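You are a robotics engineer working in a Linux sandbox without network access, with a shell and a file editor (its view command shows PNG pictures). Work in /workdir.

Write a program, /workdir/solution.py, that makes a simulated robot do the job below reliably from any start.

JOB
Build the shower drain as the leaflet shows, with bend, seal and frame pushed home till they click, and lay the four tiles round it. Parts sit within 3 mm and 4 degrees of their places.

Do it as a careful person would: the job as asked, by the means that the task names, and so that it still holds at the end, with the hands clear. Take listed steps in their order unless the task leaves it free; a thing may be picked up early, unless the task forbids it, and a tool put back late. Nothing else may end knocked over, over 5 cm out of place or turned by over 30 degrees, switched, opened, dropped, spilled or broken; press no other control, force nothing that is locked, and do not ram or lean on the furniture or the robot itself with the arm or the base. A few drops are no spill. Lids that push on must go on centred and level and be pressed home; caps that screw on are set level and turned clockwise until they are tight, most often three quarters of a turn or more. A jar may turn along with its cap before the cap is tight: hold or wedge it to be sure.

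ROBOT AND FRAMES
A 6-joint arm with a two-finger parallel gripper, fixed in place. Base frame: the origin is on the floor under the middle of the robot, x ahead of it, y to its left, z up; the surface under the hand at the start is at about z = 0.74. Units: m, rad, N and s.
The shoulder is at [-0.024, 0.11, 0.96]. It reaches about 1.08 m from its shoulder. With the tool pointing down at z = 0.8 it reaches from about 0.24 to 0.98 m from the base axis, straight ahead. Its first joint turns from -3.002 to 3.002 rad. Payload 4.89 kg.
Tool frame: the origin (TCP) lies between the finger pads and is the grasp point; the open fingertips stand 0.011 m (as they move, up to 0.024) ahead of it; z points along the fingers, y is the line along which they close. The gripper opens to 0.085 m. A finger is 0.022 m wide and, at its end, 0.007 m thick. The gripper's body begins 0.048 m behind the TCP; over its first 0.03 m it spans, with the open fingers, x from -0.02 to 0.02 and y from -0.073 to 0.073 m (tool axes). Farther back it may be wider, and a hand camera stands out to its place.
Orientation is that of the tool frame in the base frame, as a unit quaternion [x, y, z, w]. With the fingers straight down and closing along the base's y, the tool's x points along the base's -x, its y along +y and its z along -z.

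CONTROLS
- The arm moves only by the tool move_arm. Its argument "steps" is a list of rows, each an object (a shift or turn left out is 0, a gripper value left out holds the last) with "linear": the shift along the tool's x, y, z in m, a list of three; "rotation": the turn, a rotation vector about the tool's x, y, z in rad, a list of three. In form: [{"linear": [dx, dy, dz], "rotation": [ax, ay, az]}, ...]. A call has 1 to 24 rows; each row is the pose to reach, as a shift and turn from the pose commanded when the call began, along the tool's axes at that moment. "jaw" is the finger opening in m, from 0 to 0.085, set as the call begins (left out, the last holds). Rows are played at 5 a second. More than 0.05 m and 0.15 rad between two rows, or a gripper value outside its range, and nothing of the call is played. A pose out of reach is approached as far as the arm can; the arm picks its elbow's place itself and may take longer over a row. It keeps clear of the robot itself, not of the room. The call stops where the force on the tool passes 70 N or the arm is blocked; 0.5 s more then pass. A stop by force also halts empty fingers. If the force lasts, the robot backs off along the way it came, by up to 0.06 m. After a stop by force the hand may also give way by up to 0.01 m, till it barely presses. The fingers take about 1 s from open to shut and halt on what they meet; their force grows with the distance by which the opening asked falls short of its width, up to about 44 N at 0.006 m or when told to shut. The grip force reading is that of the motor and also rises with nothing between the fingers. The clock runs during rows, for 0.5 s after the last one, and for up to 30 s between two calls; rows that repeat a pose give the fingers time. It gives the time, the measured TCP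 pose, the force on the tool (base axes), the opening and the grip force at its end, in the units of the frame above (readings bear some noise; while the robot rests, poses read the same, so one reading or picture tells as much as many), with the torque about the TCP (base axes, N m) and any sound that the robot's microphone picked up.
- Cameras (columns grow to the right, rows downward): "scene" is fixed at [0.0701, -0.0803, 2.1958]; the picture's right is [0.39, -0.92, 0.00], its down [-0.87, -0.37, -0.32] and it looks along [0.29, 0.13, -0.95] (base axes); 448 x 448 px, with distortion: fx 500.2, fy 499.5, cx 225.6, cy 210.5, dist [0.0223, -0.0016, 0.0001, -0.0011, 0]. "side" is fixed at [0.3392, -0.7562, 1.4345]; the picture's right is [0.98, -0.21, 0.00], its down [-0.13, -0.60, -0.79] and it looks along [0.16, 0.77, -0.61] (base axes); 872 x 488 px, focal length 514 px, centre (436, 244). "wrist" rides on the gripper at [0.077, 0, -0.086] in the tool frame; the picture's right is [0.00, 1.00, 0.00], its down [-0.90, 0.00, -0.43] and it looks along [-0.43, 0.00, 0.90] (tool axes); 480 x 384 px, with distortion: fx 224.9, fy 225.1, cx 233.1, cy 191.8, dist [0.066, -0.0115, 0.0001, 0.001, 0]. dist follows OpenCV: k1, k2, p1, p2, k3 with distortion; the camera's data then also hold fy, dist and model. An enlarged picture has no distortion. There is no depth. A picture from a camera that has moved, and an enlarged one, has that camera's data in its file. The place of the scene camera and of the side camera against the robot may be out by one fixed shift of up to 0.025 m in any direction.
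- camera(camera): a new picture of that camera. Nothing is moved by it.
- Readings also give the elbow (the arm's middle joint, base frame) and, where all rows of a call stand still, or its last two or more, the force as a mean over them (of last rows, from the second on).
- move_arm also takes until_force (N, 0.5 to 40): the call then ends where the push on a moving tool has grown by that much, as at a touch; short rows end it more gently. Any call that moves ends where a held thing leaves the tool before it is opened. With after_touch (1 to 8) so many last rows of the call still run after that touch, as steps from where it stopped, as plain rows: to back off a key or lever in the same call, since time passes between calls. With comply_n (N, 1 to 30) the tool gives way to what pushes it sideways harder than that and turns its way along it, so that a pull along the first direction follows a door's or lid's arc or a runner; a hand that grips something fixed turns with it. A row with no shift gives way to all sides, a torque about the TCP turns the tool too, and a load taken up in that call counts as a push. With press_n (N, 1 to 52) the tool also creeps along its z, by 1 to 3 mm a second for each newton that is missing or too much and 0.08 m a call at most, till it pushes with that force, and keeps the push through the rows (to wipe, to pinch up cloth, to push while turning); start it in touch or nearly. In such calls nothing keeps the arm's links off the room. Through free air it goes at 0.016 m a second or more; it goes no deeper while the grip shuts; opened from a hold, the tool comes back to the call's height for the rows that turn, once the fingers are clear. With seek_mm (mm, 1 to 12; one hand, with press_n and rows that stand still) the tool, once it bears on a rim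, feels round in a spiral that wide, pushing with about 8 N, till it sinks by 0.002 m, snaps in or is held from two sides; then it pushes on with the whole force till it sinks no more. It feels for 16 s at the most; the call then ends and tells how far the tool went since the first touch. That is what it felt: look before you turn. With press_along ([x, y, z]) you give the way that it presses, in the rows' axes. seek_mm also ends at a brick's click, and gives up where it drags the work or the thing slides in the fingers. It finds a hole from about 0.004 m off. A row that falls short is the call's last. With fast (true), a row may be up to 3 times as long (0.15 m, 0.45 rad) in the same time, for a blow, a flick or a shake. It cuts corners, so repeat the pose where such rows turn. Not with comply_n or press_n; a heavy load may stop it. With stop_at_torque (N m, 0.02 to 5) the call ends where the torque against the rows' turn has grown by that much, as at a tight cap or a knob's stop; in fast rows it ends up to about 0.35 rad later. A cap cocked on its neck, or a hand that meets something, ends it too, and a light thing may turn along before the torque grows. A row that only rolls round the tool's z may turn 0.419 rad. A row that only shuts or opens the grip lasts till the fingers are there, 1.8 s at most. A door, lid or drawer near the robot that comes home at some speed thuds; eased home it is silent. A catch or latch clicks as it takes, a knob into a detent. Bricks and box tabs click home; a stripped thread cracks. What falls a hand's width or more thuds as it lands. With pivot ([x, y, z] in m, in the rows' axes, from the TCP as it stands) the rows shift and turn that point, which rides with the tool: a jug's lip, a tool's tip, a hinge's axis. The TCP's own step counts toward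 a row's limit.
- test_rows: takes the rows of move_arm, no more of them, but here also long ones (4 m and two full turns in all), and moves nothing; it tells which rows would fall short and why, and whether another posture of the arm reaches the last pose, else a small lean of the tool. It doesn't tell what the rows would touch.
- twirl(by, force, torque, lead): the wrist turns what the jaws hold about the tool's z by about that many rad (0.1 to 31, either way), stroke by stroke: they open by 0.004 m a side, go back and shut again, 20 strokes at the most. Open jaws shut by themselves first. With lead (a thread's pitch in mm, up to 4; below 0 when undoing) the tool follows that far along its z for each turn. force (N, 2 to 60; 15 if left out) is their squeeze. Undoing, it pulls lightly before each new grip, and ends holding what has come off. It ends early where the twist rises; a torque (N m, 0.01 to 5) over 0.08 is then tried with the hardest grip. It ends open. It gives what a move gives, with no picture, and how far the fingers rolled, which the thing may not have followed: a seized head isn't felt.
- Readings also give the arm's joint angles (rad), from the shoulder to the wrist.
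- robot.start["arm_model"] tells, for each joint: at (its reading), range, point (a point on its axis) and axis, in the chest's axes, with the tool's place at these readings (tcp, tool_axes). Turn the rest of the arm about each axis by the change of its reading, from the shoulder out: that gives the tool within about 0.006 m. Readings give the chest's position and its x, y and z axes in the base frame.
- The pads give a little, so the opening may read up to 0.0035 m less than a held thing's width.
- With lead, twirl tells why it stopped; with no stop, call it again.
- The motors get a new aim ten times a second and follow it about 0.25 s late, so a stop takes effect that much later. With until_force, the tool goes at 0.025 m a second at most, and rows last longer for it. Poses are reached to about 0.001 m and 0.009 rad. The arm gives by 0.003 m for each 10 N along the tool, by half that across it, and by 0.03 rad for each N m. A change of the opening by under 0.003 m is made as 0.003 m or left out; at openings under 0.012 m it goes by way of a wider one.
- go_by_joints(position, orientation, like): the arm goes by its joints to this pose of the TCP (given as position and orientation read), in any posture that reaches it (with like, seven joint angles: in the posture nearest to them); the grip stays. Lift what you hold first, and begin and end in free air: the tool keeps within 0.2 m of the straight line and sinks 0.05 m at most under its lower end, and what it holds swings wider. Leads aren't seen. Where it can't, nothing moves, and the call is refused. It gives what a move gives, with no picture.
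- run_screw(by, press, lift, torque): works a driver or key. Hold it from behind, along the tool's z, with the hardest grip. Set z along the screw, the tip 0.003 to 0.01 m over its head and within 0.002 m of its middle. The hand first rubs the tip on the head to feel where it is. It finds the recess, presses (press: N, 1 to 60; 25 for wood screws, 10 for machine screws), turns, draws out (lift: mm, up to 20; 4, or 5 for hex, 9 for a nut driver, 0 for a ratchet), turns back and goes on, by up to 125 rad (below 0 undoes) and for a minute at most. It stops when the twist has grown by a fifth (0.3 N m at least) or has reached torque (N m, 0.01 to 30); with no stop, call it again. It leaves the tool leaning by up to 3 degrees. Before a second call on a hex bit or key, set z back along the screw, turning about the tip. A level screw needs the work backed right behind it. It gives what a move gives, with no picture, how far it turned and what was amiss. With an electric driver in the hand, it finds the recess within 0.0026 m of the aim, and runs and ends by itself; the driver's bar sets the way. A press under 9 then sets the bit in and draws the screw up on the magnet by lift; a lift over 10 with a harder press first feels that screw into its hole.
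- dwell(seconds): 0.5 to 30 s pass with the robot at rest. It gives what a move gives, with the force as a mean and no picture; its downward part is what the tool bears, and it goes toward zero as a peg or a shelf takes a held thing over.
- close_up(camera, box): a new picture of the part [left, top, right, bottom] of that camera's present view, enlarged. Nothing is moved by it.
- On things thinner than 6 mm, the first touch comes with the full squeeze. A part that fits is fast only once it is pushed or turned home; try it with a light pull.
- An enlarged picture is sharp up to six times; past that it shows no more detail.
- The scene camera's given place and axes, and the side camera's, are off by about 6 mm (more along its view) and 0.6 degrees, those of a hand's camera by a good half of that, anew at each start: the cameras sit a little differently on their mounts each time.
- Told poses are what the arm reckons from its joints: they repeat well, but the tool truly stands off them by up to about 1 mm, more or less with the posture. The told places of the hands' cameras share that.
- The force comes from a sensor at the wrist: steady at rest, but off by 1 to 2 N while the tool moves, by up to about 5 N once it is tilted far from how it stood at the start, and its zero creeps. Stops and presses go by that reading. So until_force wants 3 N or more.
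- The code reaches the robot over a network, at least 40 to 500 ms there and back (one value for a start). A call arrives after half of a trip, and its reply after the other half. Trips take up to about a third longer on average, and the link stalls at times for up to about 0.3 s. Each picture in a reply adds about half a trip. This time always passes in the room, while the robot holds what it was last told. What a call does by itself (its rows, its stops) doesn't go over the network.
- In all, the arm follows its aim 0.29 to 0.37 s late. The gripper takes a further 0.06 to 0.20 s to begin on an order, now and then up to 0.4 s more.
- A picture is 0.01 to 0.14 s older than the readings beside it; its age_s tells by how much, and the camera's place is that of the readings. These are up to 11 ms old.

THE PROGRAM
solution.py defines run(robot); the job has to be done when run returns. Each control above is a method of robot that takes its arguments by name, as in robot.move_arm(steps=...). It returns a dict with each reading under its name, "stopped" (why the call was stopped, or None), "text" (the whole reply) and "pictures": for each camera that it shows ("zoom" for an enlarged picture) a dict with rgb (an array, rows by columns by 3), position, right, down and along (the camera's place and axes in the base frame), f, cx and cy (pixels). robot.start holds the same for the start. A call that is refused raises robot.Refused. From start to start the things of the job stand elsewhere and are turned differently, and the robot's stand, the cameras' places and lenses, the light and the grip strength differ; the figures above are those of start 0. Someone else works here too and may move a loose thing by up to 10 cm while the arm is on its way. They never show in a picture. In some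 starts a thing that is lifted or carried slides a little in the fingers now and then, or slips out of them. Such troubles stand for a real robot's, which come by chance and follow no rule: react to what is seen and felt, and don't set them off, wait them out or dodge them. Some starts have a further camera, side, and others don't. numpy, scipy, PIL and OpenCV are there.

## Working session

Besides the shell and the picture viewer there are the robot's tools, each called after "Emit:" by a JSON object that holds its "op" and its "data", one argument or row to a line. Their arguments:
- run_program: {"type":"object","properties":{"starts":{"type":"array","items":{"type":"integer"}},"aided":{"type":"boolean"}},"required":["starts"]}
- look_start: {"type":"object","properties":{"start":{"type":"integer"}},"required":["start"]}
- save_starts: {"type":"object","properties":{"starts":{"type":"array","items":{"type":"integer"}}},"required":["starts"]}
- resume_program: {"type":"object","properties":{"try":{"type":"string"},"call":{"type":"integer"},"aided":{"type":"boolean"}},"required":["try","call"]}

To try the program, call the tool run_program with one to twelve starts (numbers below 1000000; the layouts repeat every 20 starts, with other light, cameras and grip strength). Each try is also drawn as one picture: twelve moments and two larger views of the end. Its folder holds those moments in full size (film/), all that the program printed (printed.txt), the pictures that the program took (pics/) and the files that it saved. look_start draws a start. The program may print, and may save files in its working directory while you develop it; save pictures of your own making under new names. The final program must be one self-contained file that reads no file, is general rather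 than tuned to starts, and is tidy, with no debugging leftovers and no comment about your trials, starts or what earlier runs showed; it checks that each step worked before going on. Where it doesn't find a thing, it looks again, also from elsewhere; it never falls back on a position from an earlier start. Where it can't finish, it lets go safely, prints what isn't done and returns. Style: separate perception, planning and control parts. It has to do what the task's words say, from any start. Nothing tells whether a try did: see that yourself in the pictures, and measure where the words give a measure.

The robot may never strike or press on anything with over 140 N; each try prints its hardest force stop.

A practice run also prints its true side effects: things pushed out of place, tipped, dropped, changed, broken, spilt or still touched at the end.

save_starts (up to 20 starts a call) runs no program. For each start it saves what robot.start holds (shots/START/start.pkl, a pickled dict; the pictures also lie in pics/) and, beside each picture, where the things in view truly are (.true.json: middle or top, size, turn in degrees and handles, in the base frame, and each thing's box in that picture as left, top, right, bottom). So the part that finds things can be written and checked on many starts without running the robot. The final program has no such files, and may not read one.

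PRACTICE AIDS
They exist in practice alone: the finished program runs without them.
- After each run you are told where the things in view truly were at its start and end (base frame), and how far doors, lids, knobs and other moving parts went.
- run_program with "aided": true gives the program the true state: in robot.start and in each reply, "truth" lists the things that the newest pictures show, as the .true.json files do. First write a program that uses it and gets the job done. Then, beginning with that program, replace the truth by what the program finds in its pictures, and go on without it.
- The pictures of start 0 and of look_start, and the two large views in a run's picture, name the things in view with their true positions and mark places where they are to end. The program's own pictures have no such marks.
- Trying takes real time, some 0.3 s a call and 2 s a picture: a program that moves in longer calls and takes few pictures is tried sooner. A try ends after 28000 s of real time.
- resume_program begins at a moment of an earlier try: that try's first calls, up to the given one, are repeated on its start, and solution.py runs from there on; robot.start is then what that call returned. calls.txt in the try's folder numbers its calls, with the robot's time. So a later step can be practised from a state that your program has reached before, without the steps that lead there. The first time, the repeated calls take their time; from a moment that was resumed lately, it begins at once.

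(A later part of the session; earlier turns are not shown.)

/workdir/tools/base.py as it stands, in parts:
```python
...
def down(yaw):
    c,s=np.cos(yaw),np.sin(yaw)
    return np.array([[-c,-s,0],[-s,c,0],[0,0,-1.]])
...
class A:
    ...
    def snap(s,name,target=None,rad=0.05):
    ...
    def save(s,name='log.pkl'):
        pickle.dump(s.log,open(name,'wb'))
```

```bash
cd /workdir
cat > tools/base2.py <<'E'
def tip(w): return np.sqrt(.0572**2-(w/2-.006)**2)-.033
def Rz(a): return Rot.from_rotvec([0,0,a]).as_matrix()
class B(A):
    def __init__(s,robot):
        super().__init__(robot); s.cp=s.p; s.cR=s.R
    def go(s,p,R=None,step=0.045,astep=0.14,hold=0,**kw):
        R=s.cR if R is None else R
        while True:
            d=s.cR.T@(np.array(p)-s.cp); w=Rot.from_matrix(s.cR.T@R).as_rotvec()
            n=int(max(1,np.ceil(np.linalg.norm(d)/step),np.ceil(np.linalg.norm(w)/astep)))
            m=min(n,24-hold)
            rows=[dict(linear=(d*(i+1)/n).tolist(),rotation=(w*(i+1)/n).tolist()) for i in range(m)]
            rows+= [rows[-1]]*hold
            s.r=s.robot.move_arm(steps=rows,**kw)
            s.cp=s.cp+s.cR@d*m/n; s.cR=s.cR@Rot.from_rotvec(w*m/n).as_matrix()
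            if s.r['stopped'] or 'press_n' in kw: s.cp=s.p-np.array(s.r['ft_force'])*[1.5e-4,1.5e-4,3e-4]
            if m==n or s.r['stopped']: return s.r
    def jaw(s,w): return s.go(s.cp,jaw=w)
    def z(s,z,**kw): return s.go([s.cp[0],s.cp[1],z],**kw)
    def say(s,m):
        r=s.r; ex={k:v for k,v in r.items() if k not in ('text','t','position','orientation','ft_force','torque','opening','grip_force','joint angles','elbow','chest position','chest axes','truth','pictures',"joints allow a turn about the tool's z of") and v}
        print(m,r['t'],r['position'],np.round((s.p-s.cp)*1000,1),r['ft_force'],r['opening'],r['grip_force'],str(ex)[:200])
    def tr(s,name,P=None,rad=0.07):
        o=s.snap(name,P,rad)
        for t in o['truth']:
            if name in t['name']: print('   ',t['name'],t['centre'],t['size'],t['yaw'],t['tilt'],t['foot_top_z'])
E
cat tools/base.py tools/base2.py > solution.py; cat >> solution.py <<'E'
def run(robot):
    a=B(robot)
    T={t['name']:t for t in robot.start['truth']}
    H=np.array([0.6294,0.028,0.822]); UP=0.92
    def pick(c,yaw,w0,w,ztip,jaw):
        a.go([c[0],c[1],UP],down(yaw),jaw=w0)
        a.z(ztip+tip(w),step=0.02,hold=1); a.say('down')
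        a.jaw(jaw); a.say('grip')
        a.z(UP,step=0.02); a.say('up')
    # seal
    c=np.array(T['lip seal']['centre']); off=np.array([0,-0.036,0])
    pick(c+off,0,0.025,0.008,0.747,0.0)
    a.go([*(H+off)[:2],UP]); a.z(0.822+0.012+tip(0.008),hold=1); a.tr('seal',H)
    a.z(0.823+tip(0.008),step=0.002,until_force=4); a.say('touch'); a.tr('seal',H)
    a.jaw(0.016); a.z(0.88); a.tr('seal',H)
    a.go([H[0],H[1],0.86],jaw=0.064); a.z(0.83,step=0.002,until_force=4); a.say('touch')
    for k in range(1):
        a.go(a.cp,hold=8,press_n=45); a.say('press')
    a.z(UP,hold=1); a.say('up'); a.tr('seal',H)
    # sieve out of the way
    c=np.array(T['hair sieve']['centre']); pick(c,np.pi/2,0.035,0.019,0.745,0.0)
    a.go([0.53,-0.3,UP]); a.z(0.7455+tip(0.019),step=0.02); a.jaw(0.035); a.z(UP)
    T['hair sieve']['centre']=[0.53,-0.3,0.746]
    # bend
    c=np.array(T['waste bend']['centre']); y=np.radians(3)
    g=c+Rz(y)@[-0.0175,0.026,0]
    pick(g,y+np.pi/2,0.07,0.05,0.753,0.0)
    a.go([H[0]+0.0003,H[1]-0.16-0.0165-0.01,UP],down(np.pi/2)); a.z(0.764+tip(0.05),step=0.02,hold=1); a.tr('bend',a.p+[0,0.01,-0.01])
    a.go(a.cp+[0,0.045,0],step=0.003,until_force=10); a.say('push'); a.tr('bend',a.p+[0,0.01,-0.01])
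    a.go(a.cp,hold=12,press_n=45,press_along=[-1,0,0]); a.say('press'); a.tr('bend',a.p+[0,0.01,-0.01])
    a.go(a.p); a.say('relax'); a.jaw(0.07); a.z(UP,hold=1); a.say('up'); a.tr('bend',a.p+[0,0.01,-0.14])
    # frame, from inside
    c=np.array(T['drain frame']['centre']); y=np.radians(32)
    pick(c,y,0.02,0.035,0.760,0.06)
    a.go([H[0],H[1],UP],down(0)); a.z(0.85+tip(0.035),hold=1); a.tr('frame',H+[0,0,0.04],0.09)
    a.z(0.812+tip(0.035),step=0.003,until_force=10); a.say('touch'); a.tr('frame',H)
    a.go(a.cp,hold=12,press_n=45); a.say('press'); a.tr('frame',H)
    a.go(a.p); a.jaw(0.02); a.z(UP,hold=1); a.say('up'); a.tr('frame',H)
    a.save()
E
```

```text
(no output)
```

Emit:
{"op": "run_program", "data": {
  "starts": [0],
  "aided": true
}}

```text
start 0: the program ran to its end; ended at 103 s after 67 calls; force stops 0; side effects: none; picture: runs/006_start0/film.png
truly, at the start (base frame, m): trap cup middle [0.65, -0.293, 0.772], turned 42.0 degrees; dip tube middle [0.636, -0.391, 0.761], turned 81.0 degrees; hair sieve middle [0.568, -0.15, 0.746], turned -88.0 degrees; drain grate middle [0.418, -0.327, 0.76], turned -82.0 degrees; blue floor tile middle [0.321, 0.36, 0.745], turned -32.0 degrees; white floor tile middle [0.57, 0.236, 0.745], turned 25.0 degrees; blue floor tile middle [0.412, 0.056, 0.745], turned 104.0 degrees; white floor tile middle [0.637, 0.339, 0.745], turned 3.0 degrees; waste bend middle [0.536, 0.534, 0.765], turned 48.0 degrees; lip seal middle [0.659, -0.164, 0.746], turned -95.0 degrees; drain frame middle [0.363, -0.164, 0.76], turned -58.0 degrees
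truly, at the end (base frame, m): trap cup middle [0.65, -0.293, 0.772], turned 42.0 degrees; dip tube middle [0.636, -0.391, 0.761], turned 81.0 degrees; hair sieve middle [0.53, -0.3, 0.746], turned -88.0 degrees; drain grate middle [0.418, -0.327, 0.76], turned -82.0 degrees; blue floor tile middle [0.321, 0.36, 0.745], turned -32.0 degrees; white floor tile middle [0.57, 0.236, 0.745], turned 25.0 degrees; blue floor tile middle [0.412, 0.056, 0.745], turned 104.0 degrees; white floor tile middle [0.637, 0.339, 0.745], turned 3.0 degrees; waste bend middle [0.648, -0.149, 0.776], turned 1.0 degrees; lip seal middle [0.635, 0.029, 0.823], turned -97.0 degrees; drain frame middle [0.364, -0.155, 0.76], turned -55.0 degrees; shower drain leaflet middle [0.878, -0.045, 0.873], turned -90.0 degrees
352 0.0 {}
grip 34.8 [0.5678, -0.1501, 0.7691] [-0.2 -0.1  0. ] [-0.2, 0.0, 0.4] 0.0188 44.1 {'mean force': [-0.2, 0.02, 0.29]}
up 37.1 [0.5677, -0.1498, 0.9203] [-0.3  0.2  0.3] [-0.2, -0.3, 0.1] 0.0188 44.0 {}
down 51.3 [0.5177, 0.5594, 0.773] [ 0.5  0.4 -1. ] [0.0, -0.2, 0.4] 0.0708 0.1 {}
grip 53.4 [0.5176, 0.5594, 0.7732] [ 0.4  0.4 -0.8] [-0.2, -0.2, 0.4] 0.0496 42.8 {'mean force': [-0.16, -0.18, 0.55]}
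up 55.7 [0.5179, 0.559, 0.9185] [ 0.7 -0.  -1.5] [-0.3, -0.1, -0.6] 0.0496 42.2 {}
    waste bend [0.647, -0.185, 0.777] [0.05, 0.085, 0.085] -18.0 90 [0.752, 0.802]
push 65.1 [0.6298, -0.1369, 0.7843] [ 0.  -0.1 -0.9] [0.2, -0.6, -3.0] 0.0496 43.4 {'stopped': "stopped in row 10: the force on the tool changed by as much as was asked; the commanded pose now lies on the row's line, as far along as the tool got", 'stopped in row 10': "the force on 
    waste bend [0.647, -0.163, 0.776] [0.05, 0.085, 0.085] -56.0 90 [0.751, 0.801]
press 68.7 [0.6299, -0.121, 0.7845] [ 0.  -6.3 -2.2] [0.0, -41.8, -7.5] 0.0496 41.9 {'mean force': [0.26, -31.83, -6.56], 'heard': 'snap'}
    waste bend [0.647, -0.149, 0.776] [0.05, 0.085, 0.085] -1.0 90 [0.751, 0.801]
relax 69.9 [0.6299, -0.1208, 0.7845] [0.  0.2 0. ] [-2.8, -22.8, 1.4] 0.0496 42.1 {}
up 73.7 [0.629, -0.112, 0.9183] [-0.9  9.  -1.7] [-0.2, -0.2, -0.3] 0.0704 0.2 {}
    waste bend [0.648, -0.149, 0.776] [0.05, 0.085, 0.085] 1.0 90 [0.751, 0.801]
down 78.6 [0.3623, -0.1548, 0.7816] [-0.7  9.2 -1.4] [0.1, 0.3, 0.5] 0.02 0.2 {}
grip 80.8 [0.3632, -0.1549, 0.7826] [ 0.2  9.1 -0.4] [0.8, 0.0, 3.7] 0.0592 0.1 {'mean force': [0.0, 0.01, 2.25]}
up 82.8 [0.3623, -0.1545, 0.9191] [-0.7  9.5 -0.9] [0.1, -0.1, -0.3] 0.0612 0.0 {}
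    drain frame [0.364, -0.155, 0.76] [0.105, 0.105, 0.04] -55.0 0 [0.74, 0.78]
touch 90.2 [0.629, 0.0373, 0.8409] [-0.  -0.2  0.9] [-0.2, -1.1, 3.0] 0.0592 0.2 {'stopped': "stopped in row 13: the force on the tool changed by as much as was asked; the commanded pose now lies on the row's line, as far along as the tool got", 'stopped in row 13': "the force on 
    drain frame [0.364, -0.155, 0.76] [0.105, 0.105, 0.04] -55.0 0 [0.74, 0.78]
press 93.8 [0.6299, 0.0552, 0.8076] [0.2 8.4 4.6] [1.3, 55.7, 15.3] 0.0748 29.6 {'mean force': [-3.73, 30.35, 28.17]}
    drain frame [0.364, -0.155, 0.76] [0.105, 0.105, 0.04] -55.0 0 [0.74, 0.78]
up 102.2 [0.6296, 0.0452, 0.9197] [ -0.3 -10.   -0.3] [-0.2, -0.2, -0.6] 0.0196 0.2 {}
    drain frame [0.364, -0.155, 0.76] [0.105, 0.105, 0.04] -55.0 0 [0.74, 0.78]
```

```bash
cd /workdir && head -12 runs/006_start0/printed.txt | cut -c1-170; cat > tmp/m.py <<'E'
import sys; sys.path.insert(0,'tools')
from vis import *
L=pickle.load(open(sys.argv[1]+'/log.pkl','rb'))
I=[l['zoom']['rgb'] for l in L]
if len(sys.argv)>2: I=[I[int(k)] for k in sys.argv[2:]]
while len(I)%4: I.append(I[0]*0)
im=np.vstack([np.hstack(I[k:k+4]) for k in range(0,len(I),4)]); im=(255*(im/255.)**0.75).astype(np.uint8)
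save('tmp/a.png',cv2.resize(im,None,fx=0.85,fy=0.85,interpolation=cv2.INTER_AREA))
E
cp tmp/m.py tools/zooms.py; python3 tools/zooms.py runs/006_start0 0 1 2 3 4 5 6 7
```

```text
down 8.0 [0.6589, -0.2003, 0.771] [-0.1 -0.3 -0.2] [-0.3, -0.1, 0.0] 0.0252 0.0 {}
grip 9.5 [0.6589, -0.2003, 0.771] [-0.1 -0.3 -0.2] [-0.1, -0.1, 0.2] 0.0092 43.7 {'mean force': [-0.19, -0.03, 0.24]}
up 11.8 [0.6588, -0.1995, 0.9194] [-0.2  0.5 -0.6] [-0.2, -0.2, -0.4] 0.0076 43.7 {}
    lip seal [0.635, 0.025, 0.826] [0.08, 0.08, 0.012] -103.0 16 [0.806, 0.847]
touch 17.1 [0.6291, -0.0096, 0.851] [ 0.1 -0.4  0.4] [0.7, -2.7, 1.2] 0.0068 43.7 {'stopped': "stopped in row 6: the force on the tool changed by as much as was asked; th
    lip seal [0.635, 0.026, 0.823] [0.08, 0.08, 0.012] -102.0 15 [0.807, 0.839]
    lip seal [0.635, 0.026, 0.823] [0.08, 0.08, 0.012] -102.0 16 [0.806, 0.84]
touch 23.9 [0.6298, 0.0293, 0.8499] [-0.   0.   0.3] [-0.1, 0.1, 1.0] 0.0644 0.2 {'stopped': "stopped in row 8: the force on the tool changed by as much as was asked; the
press 26.4 [0.6298, 0.0272, 0.8469] [-2.3 -0.5 13.3] [-15.3, -3.5, 44.4] 0.0672 19.2 {'mean force': [-11.55, -2.5, 35.27]}
up 27.4 [0.63, 0.0296, 0.9054] [-0.  0.  0.] [-0.2, 0.1, 0.0] 0.0624 0.1 {'stopped': 'stopped in row 2: the held thing left the tool; the commanded pose is now the measur
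    lip seal [0.635, 0.026, 0.823] [0.08, 0.08, 0.012] -102.0 13 [0.807, 0.839]
down 33.3 [0.5678, -0.1501, 0.769] [-0.2 -0.1 -0.1] [-0.2, 0.1, 0.2] 0.0352 0.0 {}
```

View /workdir/tmp/a.png

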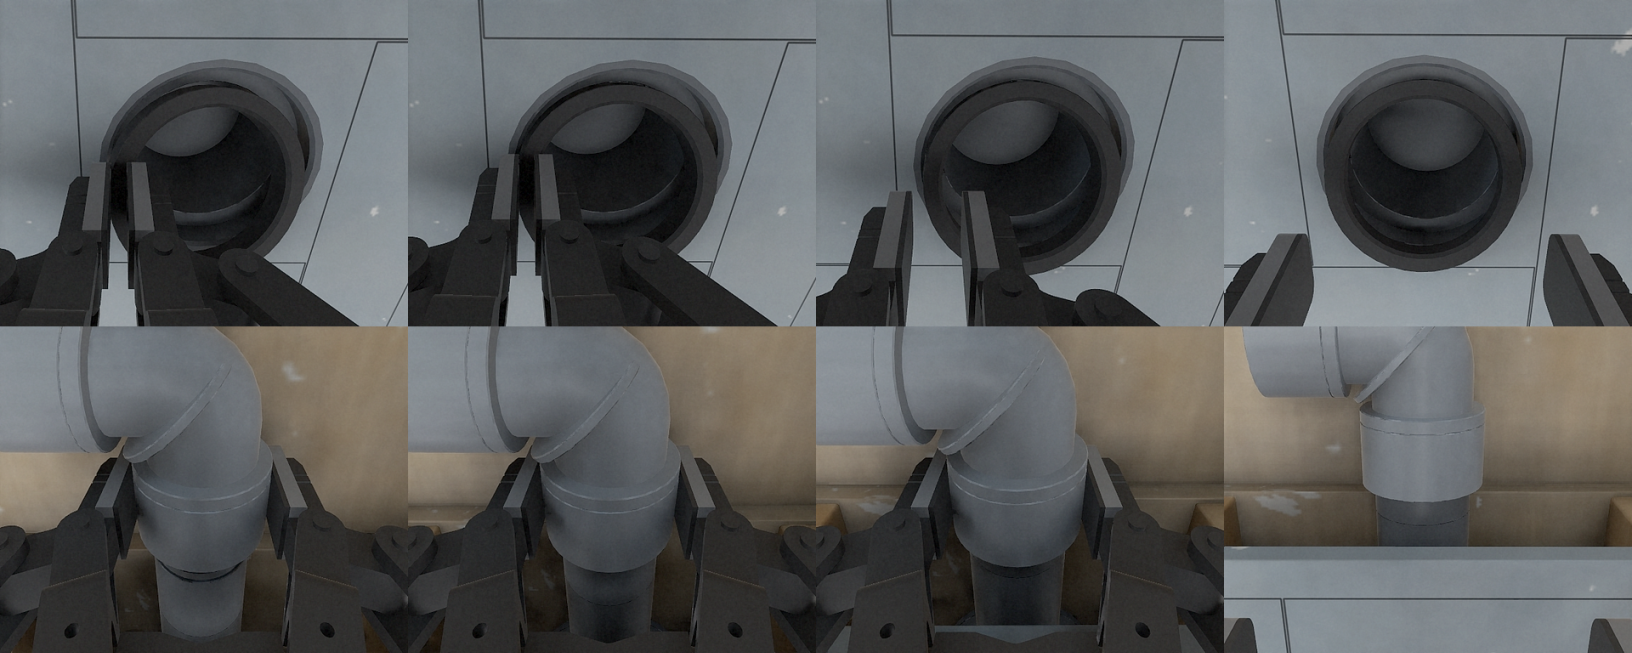

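```bash
cd /workdir
cat tools/base.py tools/base2.py > solution.py; cat >> solution.py <<'E'
def run(robot):
    a=B(robot)
    T={t['name']:t for t in robot.start['truth']}
    H=np.array([0.6294,0.028,0.822]); UP=0.92
    def pick(c,yaw,w0,w,ztip,jaw,slide=None):
        a.go([c[0],c[1],UP],down(yaw),jaw=w0)
        a.z(ztip+tip(w),step=0.02,hold=1); a.say('down')
        a.jaw(jaw); a.say('grip')
        if slide: a.z(a.cp[2]+0.002); a.go(a.cp+slide,step=0.01)
        a.z(UP,step=0.02); a.say('up')
    def rise():
        a.z(0.88); a.z(UP,hold=2); a.say('risen')
        if np.linalg.norm(a.cp-a.p)>0.001: a.cp=a.p
    c=np.array(T['lip seal']['centre'])
    pick(c,np.pi/2+0.5,0.085,0.079,0.746,0.077,[0.005,-0.015,0])
    a.go([H[0],H[1],UP],down(0)); a.z(0.822+0.012+tip(0.079),hold=1); a.tr('seal',H)
    a.z(0.8225+tip(0.079),step=0.002,until_force=4); a.say('touch'); a.tr('seal',H)
    a.jaw(0.085); rise(); a.tr('seal',H)
    a.go([H[0],H[1],0.86],jaw=0.064); a.z(0.83,step=0.002,until_force=4); a.say('touch')
    a.go(a.cp,hold=8,press_n=45); a.say('press')
    rise(); a.tr('seal',H)
    c=np.array(T['drain frame']['centre']); y=np.radians(32); off=np.array([0,0.038,0])
    pick(c+Rz(y)@off,y,0.04,0.024,0.760,0.0)
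    a.go([*(H+off)[:2],UP],down(0)); a.z(0.85+tip(0.024),hold=1); a.tr('frame',H+[0,0,0.04],0.09)
    a.z(0.823+tip(0.024),step=0.003,until_force=6); a.say('touch'); a.tr('frame',H)
    a.jaw(0.04); rise(); a.tr('frame',H)
    a.go([H[0],H[1],0.89],jaw=0.064); a.z(0.83,step=0.003,until_force=4); a.say('touch')
    a.go(a.cp,hold=12,press_n=45); a.say('press')
    rise(); a.tr('frame',H)
    c=np.array(T['trap cup']['centre']); pick(c,0,0.022,0.01,0.788,0.0)
    a.go([H[0],H[1],UP],hold=1); a.tr('cup',a.p-[0,0,0.04])
    a.z(0.756+0.048+tip(0.01)-0.001,step=0.004,until_force=6); a.say('touch'); a.tr('cup',H)
    a.jaw(0.018); rise(); a.tr('cup',H)
    c=np.array(T['dip tube']['centre']); pick(c,0,0.07,0.055,0.777,0.0)
    a.go([H[0],H[1],0.9],hold=1); a.tr('tube',a.p-[0,0,0.03])
    a.z(0.822+tip(0.055),step=0.004,until_force=6); a.say('touch'); a.tr('tube',H)
    a.jaw(0.062); a.say('let go'); rise(); a.tr('tube',H)
    c=np.array(T['hair sieve']['centre']); pick(c,np.pi/2,0.035,0.019,0.745,0.0)
    a.go([H[0],H[1],0.88],down(0),hold=1); a.tr('sieve',a.p-[0,0,0.03])
    a.z(0.80+tip(0.019),step=0.004,until_force=6); a.say('touch'); a.tr('sieve',H)
    a.jaw(0.024); a.say('let go'); rise(); a.tr('sieve',H)
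    c=np.array(T['drain grate']['centre']); pick(c,np.radians(8),0.025,0.012,0.757,0.0)
    a.go([H[0],H[1],0.88],down(0),hold=1); a.tr('drain grate',a.p-[0,0,0.03])
    a.z(0.82+tip(0.012),step=0.004,until_force=6); a.say('touch'); a.tr('drain grate',H)
    a.jaw(0.022); a.say('let go'); rise(); a.tr('',H)
    a.save()
E
```

```text
(no output)
```

Emit:
{"op": "run_program", "data": {
  "starts": [0],
  "aided": true
}}

```text
start 0: the program ran to its end; ended at 146 s after 108 calls; force stops 0; side effects: none; picture: runs/007_start0/film.png
truly, at the start (base frame, m): trap cup middle [0.65, -0.293, 0.772], turned 42.0 degrees; dip tube middle [0.636, -0.391, 0.761], turned 81.0 degrees; hair sieve middle [0.568, -0.15, 0.746], turned -88.0 degrees; drain grate middle [0.418, -0.327, 0.76], turned -82.0 degrees; blue floor tile middle [0.321, 0.36, 0.745], turned -32.0 degrees; white floor tile middle [0.57, 0.236, 0.745], turned 25.0 degrees; blue floor tile middle [0.412, 0.056, 0.745], turned 104.0 degrees; white floor tile middle [0.637, 0.339, 0.745], turned 3.0 degrees; waste bend middle [0.536, 0.534, 0.765], turned 48.0 degrees; lip seal middle [0.659, -0.164, 0.746], turned -95.0 degrees; drain frame middle [0.363, -0.164, 0.76], turned -58.0 degrees
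truly, at the end (base frame, m): trap cup middle [0.63, 0.027, 0.793], turned 42.0 degrees; dip tube middle [0.581, -0.342, 0.761], turned 81.0 degrees; hair sieve middle [0.629, 0.027, 0.811], turned -179.0 degrees; drain grate middle [0.628, 0.028, 0.835], turned -90.0 degrees; blue floor tile middle [0.321, 0.36, 0.745], turned -32.0 degrees; white floor tile middle [0.57, 0.236, 0.745], turned 25.0 degrees; blue floor tile middle [0.412, 0.056, 0.745], turned 104.0 degrees; white floor tile middle [0.637, 0.339, 0.745], turned 3.0 degrees; waste bend middle [0.536, 0.534, 0.765], turned 48.0 degrees; lip seal middle [0.663, -0.178, 0.746], turned -95.0 degrees; drain frame middle [0.63, 0.027, 0.812], turned -91.0 degrees; shower drain leaflet middle [0.878, -0.045, 0.873], turned -90.0 degrees; grate rest middle [0.418, -0.327, 0.749], turned -82.0 degrees
 along as the tool got", 'stopped in row 9': "the force on th
    hair sieve [0.631, 0.027, 0.829] [0.054, 0.054, 0.012] -178.0 0 [0.823, 0.835]
let go 123.2 [0.629, 0.0275, 0.8522] [-0.1  0.   0.1] [-0.3, 0.0, 0.2] 0.0236 0.1 {'mean force': [-0.13, -0.1, 0.24]}
risen 125.4 [0.6291, 0.0275, 0.9202] [-0.   0.   0.2] [-0.4, 0.0, -0.1] 0.0236 0.1 {'mean force': [-0.68, 0.15, 0.27]}
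    hair sieve [0.629, 0.027, 0.811] [0.054, 0.054, 0.012] -179.0 0 [0.805, 0.817]
down 132.3 [0.4198, -0.3271, 0.7824] [ 1.8 -0.1  1.2] [-0.2, 0.0, 0.3] 0.0236 0.1 {}
grip 133.8 [0.4201, -0.3279, 0.7821] [ 2.1 -0.9  0.9] [-0.7, 0.5, 0.2] 0.012 43.4 {'mean force': [-0.57, 0.46, 0.27]}
up 135.9 [0.4186, -0.3268, 0.921] [0.6 0.2 1. ] [-0.1, 0.1, -2.4] 0.012 44.2 {}
    drain grate [0.628, 0.028, 0.859] [0.094, 0.094, 0.005] -90.0 0 [0.856, 0.862]
touch 141.5 [0.6294, 0.0285, 0.856] [-0.  -0.  -0.7] [-0.3, -0.2, -2.3] 0.012 43.3 {'stopped': "stopped in row 8: the force on the tool changed by as much as was asked; the commanded pose now lies on the row's line, as far along as the tool got", 'stopped in row 8': "the force on th
    drain grate [0.628, 0.028, 0.835] [0.094, 0.094, 0.005] -90.0 0 [0.832, 0.837]
let go 143.1 [0.6298, 0.0277, 0.8562] [ 0.4 -0.8 -0.5] [-0.3, -0.2, -0.1] 0.0224 0.1 {'mean force': [-0.36, 0.02, -0.56]}
risen 145.2 [0.6295, 0.0285, 0.9195] [ 0.1 -0.  -0.5] [0.2, -0.1, -0.5] 0.0224 0.1 {'mean force': [-0.27, -0.05, 0.08]}
    trap cup [0.63, 0.027, 0.793] [0.055, 0.055, 0.065] 42.0 0 [0.76, 0.825]
    dip tube [0.581, -0.342, 0.761] [0.055, 0.055, 0.042] 81.0 0 [0.74, 0.782]
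    hair sieve [0.629, 0.027, 0.811] [0.054, 0.054, 0.012] -179.0 0 [0.805, 0.817]
    drain grate [0.628, 0.028, 0.835] [0.094, 0.094, 0.005] -90.0 0 [0.832, 0.837]
    blue floor tile [0.321, 0.36, 0.745] [0.153, 0.05, 0.01] -32.0 0 [0.74, 0.75]
    white floor tile [0.57, 0.236, 0.745] [0.153, 0.05, 0.01] 25.0 0 [0.74, 0.75]
    blue floor tile [0.412, 0.056, 0.745] [0.153, 0.05, 0.01] 104.0 0 [0.74, 0.75]
    white floor tile [0.637, 0.339, 0.745] [0.153, 0.05, 0.01] 3.0 0 [0.74, 0.75]
    waste bend [0.536, 0.534, 0.765] [0.05, 0.085, 0.085] 48.0 90 [0.74, 0.79]
    lip seal [0.663, -0.178, 0.746] [0.08, 0.08, 0.012] -95.0 0 [0.74, 0.752]
    drain frame [0.63, 0.027, 0.812] [0.105, 0.105, 0.04] -91.0 0 [0.792, 0.832]
    shower drain leaflet [0.878, -0.045, 0.873] [0.42, 0.193, 0.265] -90.0 0 [0.74, 1.005]
    grate rest [0.418, -0.327, 0.749] [0.08, 0.07, 0.018] -82.0 0 [0.74, 0.758]
```

```bash
cd /workdir && R=$(ls -d runs/* | tail -1); head -40 $R/printed.txt | cut -c1-170; python3 tools/zooms.py $R 0 2 3 4 5 7 8 10 11 12 13 14 15 16 17 19
```

```text
down 6.5 [0.6594, -0.1633, 0.7589] [ 0.4  0.7 -0.5] [0.0, -0.5, 0.1] 0.0852 0.0 {}
grip 7.6 [0.6594, -0.1634, 0.7589] [ 0.4  0.6 -0.5] [0.0, -0.4, 0.2] 0.0776 1.9 {'mean force': [-0.07, -0.38, 0.32]}
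up 11.8 [0.6636, -0.1785, 0.9195] [-0.4  0.5 -0.5] [-0.2, -0.2, -0.1] 0.0772 0.1 {}
    lip seal [0.663, -0.178, 0.746] [0.08, 0.08, 0.012] -95.0 0 [0.74, 0.752]
touch 19.1 [0.6296, 0.0282, 0.836] [0.2 0.2 0.1] [0.2, -0.2, 0.3] 0.0772 0.1 {}
    lip seal [0.663, -0.178, 0.746] [0.08, 0.08, 0.012] -95.0 0 [0.74, 0.752]
risen 22.8 [0.629, 0.0283, 0.9199] [-0.4  0.3 -0.1] [-0.5, 0.1, -0.3] 0.0852 0.0 {'mean force': [-0.47, -0.11, 0.19]}
    lip seal [0.663, -0.178, 0.746] [0.08, 0.08, 0.012] -95.0 0 [0.74, 0.752]
touch 27.8 [0.6301, 0.0277, 0.8374] [-0.  -0.1  0.1] [-0.1, -0.8, 0.4] 0.064 0.0 {'stopped': "stopped in row 15: the force on the tool changed by as much as was asked; th
press 30.9 [0.63, 0.0284, 0.8332] [-1.8  0.5 14.2] [-11.8, 3.1, 47.4] 0.0664 15.1 {'mean force': [-8.47, 0.93, 36.23]}
risen 33.4 [0.6299, 0.0286, 0.9197] [-0.2  0.1 -0.3] [0.0, -0.3, -0.1] 0.064 0.1 {'mean force': [-0.23, -0.25, 0.05]}
    lip seal [0.663, -0.178, 0.746] [0.08, 0.08, 0.012] -95.0 0 [0.74, 0.752]
down 38.3 [0.3425, -0.1315, 0.7838] [-0.4  0.3 -0.1] [-0.1, 0.0, 0.0] 0.04 0.0 {}
grip 39.8 [0.3426, -0.1315, 0.7839] [-0.3  0.3  0. ] [-0.2, 0.2, 0.4] 0.0236 44.2 {'mean force': [-0.19, 0.03, 0.36]}
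up 41.8 [0.3418, -0.1305, 0.9205] [-1.1  1.3  0.5] [-0.2, -0.2, -1.6] 0.0236 44.2 {}
    drain frame [0.629, 0.027, 0.85] [0.105, 0.105, 0.04] -90.0 0 [0.83, 0.87]
touch 48.6 [0.6293, 0.0661, 0.8461] [-0.1  0.1 -0.8] [-0.3, -0.4, -1.1] 0.0236 43.5 {}
    drain frame [0.63, 0.028, 0.823] [0.105, 0.105, 0.04] -90.0 0 [0.802, 0.843]
risen 52.3 [0.6287, 0.0663, 0.9198] [-0.7  0.3 -0.2] [0.0, -0.3, 0.1] 0.04 0.0 {'mean force': [-0.19, 0.13, 0.45]}
    drain frame [0.63, 0.027, 0.813] [0.105, 0.105, 0.04] -91.0 0 [0.793, 0.833]
touch 58.0 [0.6293, 0.0283, 0.8438] [-0.1 -0.1  0.4] [-0.4, -0.4, 1.3] 0.064 0.3 {'stopped': "stopped in row 18: the force on the tool changed by as much as was asked; th
press 61.3 [0.6291, 0.0281, 0.8416] [-1.6  0.3 13.6] [-10.9, 1.8, 45.2] 0.0664 18.8 {'mean force': [-9.87, 1.69, 38.49], 'heard': 'snap'}
risen 63.8 [0.6286, 0.0283, 0.9199] [-0.4 -0.  -0.1] [0.0, -0.1, -0.1] 0.0648 0.0 {'mean force': [-0.16, 0.04, 0.09]}
    drain frame [0.63, 0.027, 0.812] [0.105, 0.105, 0.04] -91.0 0 [0.792, 0.832]
down 68.6 [0.6505, -0.2933, 0.8144] [ 0.5 -0.3  2.2] [0.0, 0.1, 0.1] 0.0224 0.1 {}
grip 70.0 [0.6505, -0.2933, 0.8144] [ 0.5 -0.3  2.2] [-0.1, 0.0, 0.2] 0.01 43.9 {'mean force': [-0.05, -0.1, 0.2]}
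up 71.9 [0.6501, -0.2926, 0.9217] [0.1 0.4 1.7] [0.4, -0.3, -0.4] 0.01 43.6 {}
    trap cup [0.628, 0.028, 0.878] [0.055, 0.055, 0.065] 42.0 0 [0.845, 0.91]
touch 80.2 [0.6301, 0.0275, 0.8348] [ 0.1 -0.1  0.1] [0.4, -0.6, 0.5] 0.01 43.2 {'stopped': "stopped in row 24: the force on the tool changed by as much as was asked; the
    trap cup [0.629, 0.027, 0.793] [0.055, 0.055, 0.065] 42.0 0 [0.76, 0.825]
risen 84.1 [0.6285, 0.0281, 0.9198] [-1.5  0.5 -0.2] [0.0, 0.0, -0.3] 0.0184 0.1 {'mean force': [-0.53, 0.24, 0.11]}
    trap cup [0.629, 0.027, 0.793] [0.055, 0.055, 0.065] 42.0 0 [0.76, 0.825]
down 91.1 [0.6377, -0.3921, 0.7998] [ 1.7 -1.1  2.8] [-0.1, -0.1, 0.3] 0.0704 0.1 {}
grip 93.0 [0.6377, -0.3921, 0.7998] [ 1.7 -1.1  2.8] [-0.1, 0.0, 0.2] 0.0 35.1 {'mean force': [-0.16, -0.13, 0.17]}
up 95.0 [0.6372, -0.3908, 0.9223] [1.2 0.2 2.3] [0.0, -0.4, -0.3] 0.0 35.7 {}
    dip tube [0.581, -0.342, 0.761] [0.055, 0.055, 0.042] 81.0 0 [0.74, 0.782]
touch 102.0 [0.6301, 0.0281, 0.849] [-0.  -0.1  0.1] [-0.1, -0.4, 0.2] 0.0 35.7 {'stopped': "stopped in row 15: the force on the tool changed by as much as was asked; the
    dip tube [0.581, -0.342, 0.761] [0.055, 0.055, 0.042] 81.0 0 [0.74, 0.782]
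let go 104.0 [0.6301, 0.0281, 0.8487] [-0.  -0.1 -0.2] [-0.1, 0.1, 0.0] 0.0624 0.0 {'mean force': [-0.24, -0.22, 0.3]}
risen 106.2 [0.6296, 0.028, 0.9201] [-0.5 -0.2  0.1] [0.0, -0.2, -0.6] 0.0624 0.0 {'mean force': [-0.44, 0.06, -0.05]}
```

View /workdir/tmp/a.png

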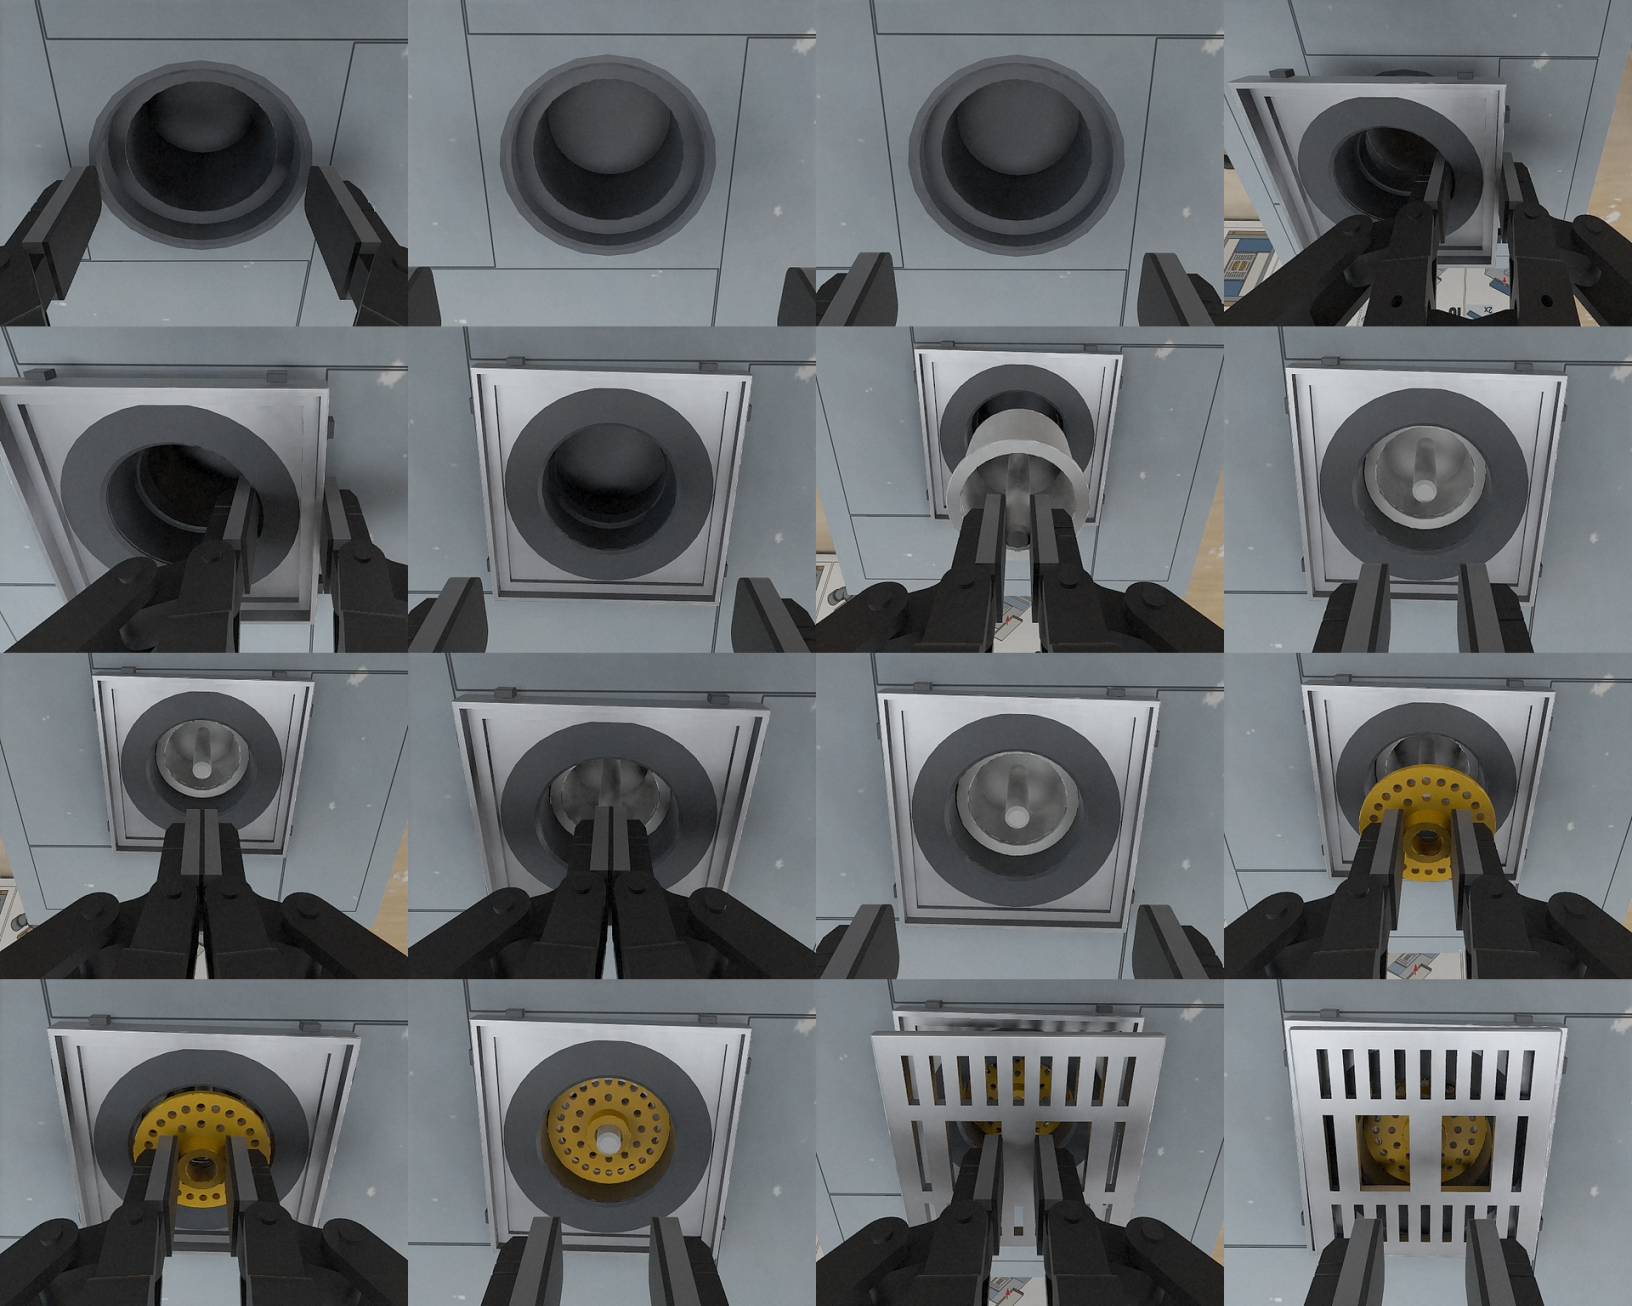

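```bash
cd /workdir
cat tools/base.py tools/base2.py > solution.py; cat >> solution.py <<'E'
def run(robot):
    a=B(robot)
    T={t['name']:t for t in robot.start['truth']}
    H=np.array([0.6294,0.028,0.822]); UP=0.92
    a.go([0.63,0.03,0.9],down(0),hold=3)
    D=[]
    for ax in range(5):
        for k in range(14):
            d=np.zeros(6); d[[0,1,2,5,4][ax]]=0.00025 if ax<3 else 0.002
            a.go(a.cp+d[:3],Rot.from_rotvec(d[3:]).as_matrix()@a.cR)
            D.append(np.r_[(a.cp-[0.63,0.03,0.9])*1000,(a.p-[0.63,0.03,0.9])*1000,Rot.from_matrix(a.cR@down(0).T).as_rotvec()*1000,Rot.from_matrix(a.R@down(0).T).as_rotvec()*1000])
    np.save('D.npy',D)
    for k in range(4):
        P=np.array([0.63,0.03,0.9])+0.0003*k
        a.r=robot.go_by_joints(position=P.tolist(),orientation=Rot.from_matrix(down(0.003*k)).as_quat().tolist()); print(a.r['t'],np.round((a.p-P)*1000,1),a.r['orientation'])
    a.cp=P; a.cR=down(0.009)
    def pick(c,yaw,w0,w,ztip,jaw,slide=None):
        a.go([c[0],c[1],UP],down(yaw),jaw=w0)
        a.z(ztip+tip(w),step=0.02,hold=1); a.say('down')
        a.jaw(jaw); a.say('grip')
        if slide: a.z(a.cp[2]+0.002); a.go(a.cp+slide,step=0.01)
        a.z(UP,step=0.02); a.say('up')
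    def rise():
        a.z(0.88); a.z(UP,hold=2); a.say('risen')
        if np.linalg.norm(a.cp-a.p)>0.001: a.cp=a.p
    c=np.array(T['lip seal']['centre']); off=np.array([0,-0.0355,0])
    pick(c+off,0,0.025,0.008,0.745,0.0,[0.0,-0.025,0])
    a.go([*(H+off)[:2],UP]); a.z(0.822+0.012+tip(0.008),hold=1); a.tr('seal',H)
    a.z(0.8225+tip(0.008),step=0.002,until_force=4); a.say('touch'); a.tr('seal',H)
    a.jaw(0.016); rise(); a.tr('seal',H)
    a.go([H[0],H[1],0.86],jaw=0.064); a.z(0.83,step=0.002,until_force=4); a.say('touch')
    a.go(a.cp,hold=8,press_n=45); a.say('press')
    rise(); a.tr('seal',H)
    c=np.array(T['drain frame']['centre']); y=np.radians(32); off=np.array([0,0.038,0])
    pick(c+Rz(y)@off,y,0.04,0.024,0.763,0.0)
    a.go([*(H+off)[:2],UP],down(0)); a.z(0.85+tip(0.024),hold=1); a.tr('frame',H+[0,0,0.04],0.09)
    a.z(0.823+tip(0.024),step=0.003,until_force=6); a.say('touch'); a.tr('frame',H)
    a.jaw(0.04); rise(); a.tr('frame',H)
    a.go([H[0],H[1],0.89],jaw=0.064); a.z(0.83,step=0.003,until_force=4); a.say('touch')
    a.go(a.cp,hold=12,press_n=45); a.say('press')
    rise(); a.tr('frame',H)
    c=np.array(T['trap cup']['centre']); pick(c,0,0.022,0.01,0.788,0.0)
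    a.go([H[0],H[1],UP],hold=1)
    a.z(0.756+0.048+tip(0.01)-0.001,step=0.004,until_force=6); a.say('touch')
    a.jaw(0.018); rise(); a.tr('cup',H)
    a.go([0.636,-0.391,0.84],hold=10); o=a.snap('tube',a.p); T={t['name']:t for t in o['truth']}
    c=np.array(T['dip tube']['centre']); pick(c,0,0.07,0.055,0.777,0.0)
    a.go([H[0],H[1],0.9],hold=1); a.tr('tube',a.p-[0,0,0.03])
    a.z(0.822+tip(0.055),step=0.004,until_force=6); a.say('touch'); a.tr('tube',H)
    a.jaw(0.062); a.say('let go'); rise(); a.tr('tube',H)
    c=np.array([0.568,-0.15]); pick(c,np.pi/2,0.035,0.019,0.745,0.0)
    a.go([H[0],H[1],0.88],hold=1); a.tr('sieve',a.p-[0,0,0.03])
    a.z(0.80+tip(0.019),step=0.004,until_force=6); a.say('touch'); a.tr('sieve',H)
    a.jaw(0.024); a.say('let go'); rise(); a.tr('sieve',H)
    c=np.array([0.418,-0.327]); pick(c,np.radians(8),0.025,0.012,0.758,0.0)
    a.go([H[0]+0.001,H[1]+0.001,0.88],down(0.005),hold=1); a.tr('drain grate',a.p-[0,0,0.03])
    a.z(0.82+tip(0.012),step=0.004,until_force=6); a.say('touch'); a.tr('drain grate',H)
    a.go(a.cp,hold=2,press_n=10,seek_mm=3); a.say('seek'); print(a.r['text'][-300:]); a.tr('drain grate',H)
    a.jaw(0.022); a.say('let go'); rise(); a.tr('drain grate',H)
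    a.save()
E
```

```text
(no output)
```

Emit:
{"op": "run_program", "data": {
  "starts": [0],
  "aided": true
}}

```text
start 0: the program ran to its end; ended at 222 s after 185 calls; force stops 0; side effects: none; picture: runs/008_start0/film.png
truly, at the start (base frame, m): trap cup middle [0.65, -0.293, 0.772], turned 42.0 degrees; dip tube middle [0.636, -0.391, 0.761], turned 81.0 degrees; hair sieve middle [0.568, -0.15, 0.746], turned -88.0 degrees; drain grate middle [0.418, -0.327, 0.76], turned -82.0 degrees; blue floor tile middle [0.321, 0.36, 0.745], turned -32.0 degrees; white floor tile middle [0.57, 0.236, 0.745], turned 25.0 degrees; blue floor tile middle [0.412, 0.056, 0.745], turned 104.0 degrees; white floor tile middle [0.637, 0.339, 0.745], turned 3.0 degrees; waste bend middle [0.536, 0.534, 0.765], turned 48.0 degrees; lip seal middle [0.659, -0.164, 0.746], turned -95.0 degrees; drain frame middle [0.363, -0.164, 0.76], turned -58.0 degrees
truly, at the end (base frame, m): trap cup middle [0.629, 0.027, 0.794], turned 45.0 degrees; dip tube middle [0.644, -0.374, 0.762], turned 86.0 degrees; hair sieve middle [0.629, 0.027, 0.812], turned -85.0 degrees; drain grate middle [0.629, 0.032, 0.833], turned -90.0 degrees; blue floor tile middle [0.321, 0.36, 0.745], turned -32.0 degrees; white floor tile middle [0.57, 0.236, 0.745], turned 25.0 degrees; blue floor tile middle [0.412, 0.056, 0.745], turned 104.0 degrees; white floor tile middle [0.637, 0.339, 0.745], turned 3.0 degrees; waste bend middle [0.536, 0.534, 0.765], turned 48.0 degrees; lip seal middle [0.63, 0.027, 0.816], turned -94.0 degrees; drain frame middle [0.63, 0.027, 0.813], turned -90.0 degrees; shower drain leaflet middle [0.878, -0.045, 0.873], turned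 -90.0 degrees; grate rest middle [0.418, -0.327, 0.749], turned -82.0 degrees
] 0.0188 43.8 {}
    hair sieve [0.629, 0.028, 0.858] [0.054, 0.054, 0.012] -88.0 0 [0.852, 0.864]
touch 188.3 [0.63, 0.028, 0.8341] [-0.  -0.   0.3] [-0.3, -0.1, 1.0] 0.0188 43.7 {'stopped': "stopped in row 14: the force on the tool changed by as much as was asked; the commanded pose now lies on the row's line, as far along as the tool got", 'stopped in row 14': "the force on 
    hair sieve [0.63, 0.028, 0.812] [0.054, 0.054, 0.012] -88.0 0 [0.806, 0.818]
let go 189.7 [0.6291, 0.0275, 0.8338] [-0.9 -0.5  0. ] [-0.3, 0.0, -0.1] 0.0236 0.1 {'mean force': [-0.25, -0.02, 0.22]}
risen 192.1 [0.6284, 0.0279, 0.92] [-1.6 -0.1  0. ] [-0.3, -0.1, -0.2] 0.0236 0.1 {'mean force': [-0.51, -0.1, -0.03]}
    hair sieve [0.629, 0.028, 0.812] [0.054, 0.054, 0.012] -89.0 0 [0.806, 0.818]
down 197.6 [0.4195, -0.327, 0.78] [ 1.5  0.  -2.2] [-0.5, 0.1, 0.1] 0.0236 0.2 {}
grip 198.8 [0.4195, -0.327, 0.78] [ 1.5  0.  -2.2] [-0.3, 0.1, 0.1] 0.012 43.7 {'mean force': [-0.37, 0.17, 0.26]}
up 200.9 [0.4197, -0.3277, 0.9172] [ 1.7 -0.7 -2.8] [-0.1, -0.2, -3.0] 0.012 44.3 {}
    drain grate [0.63, 0.029, 0.86] [0.094, 0.094, 0.005] -89.0 0 [0.858, 0.863]
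touch 206.4 [0.6307, 0.0285, 0.8551] [ 0.  -0.  -0.6] [0.2, -0.1, -1.9] 0.012 43.9 {'stopped': "stopped in row 8: the force on the tool changed by as much as was asked; the commanded pose now lies on the row's line, as far along as the tool got", 'stopped in row 8': "the force on th
    drain grate [0.629, 0.029, 0.836] [0.094, 0.094, 0.005] -89.0 0 [0.833, 0.838]
seek 217.8 [0.6303, 0.0321, 0.853] [ 0.2  0.  -0.6] [1.5, 0.2, -2.0] 0.012 43.9 {'stopped': 'stopped in row 3: it sank and bears again, or is held from two sides; the commanded pose is now the measured one', 'mean force': [-0.81, -0.05, 5.45], 'the tool went since the first touch
42, -2.793]
the tool went since the first touch: [-0.0008, 0.0034, -0.0022]
chest position: [0.0001, 0.0001, 0.9598]
chest axes: [[1.0, 0.0, -0.0001], [0.0, 1.0, 0.0], [0.0001, 0.0, 1.0]]
stopped in row 3: it sank and bears again, or is held from two sides; the commanded pose is now the measured one
    drain grate [0.629, 0.032, 0.834] [0.094, 0.094, 0.005] -90.0 3 [0.828, 0.839]
let go 219.4 [0.6294, 0.0317, 0.8527] [-0.7 -0.4 -0.9] [-0.3, -0.1, 0.1] 0.0224 0.1 {'mean force': [0.25, -0.03, -0.36]}
risen 221.6 [0.6283, 0.0305, 0.919] [-1.8 -1.6 -1. ] [-0.2, 0.0, -0.5] 0.0224 0.0 {'mean force': [-0.64, 0.03, 0.1]}
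    drain grate [0.629, 0.032, 0.833] [0.094, 0.094, 0.005] -90.0 3 [0.828, 0.839]
```

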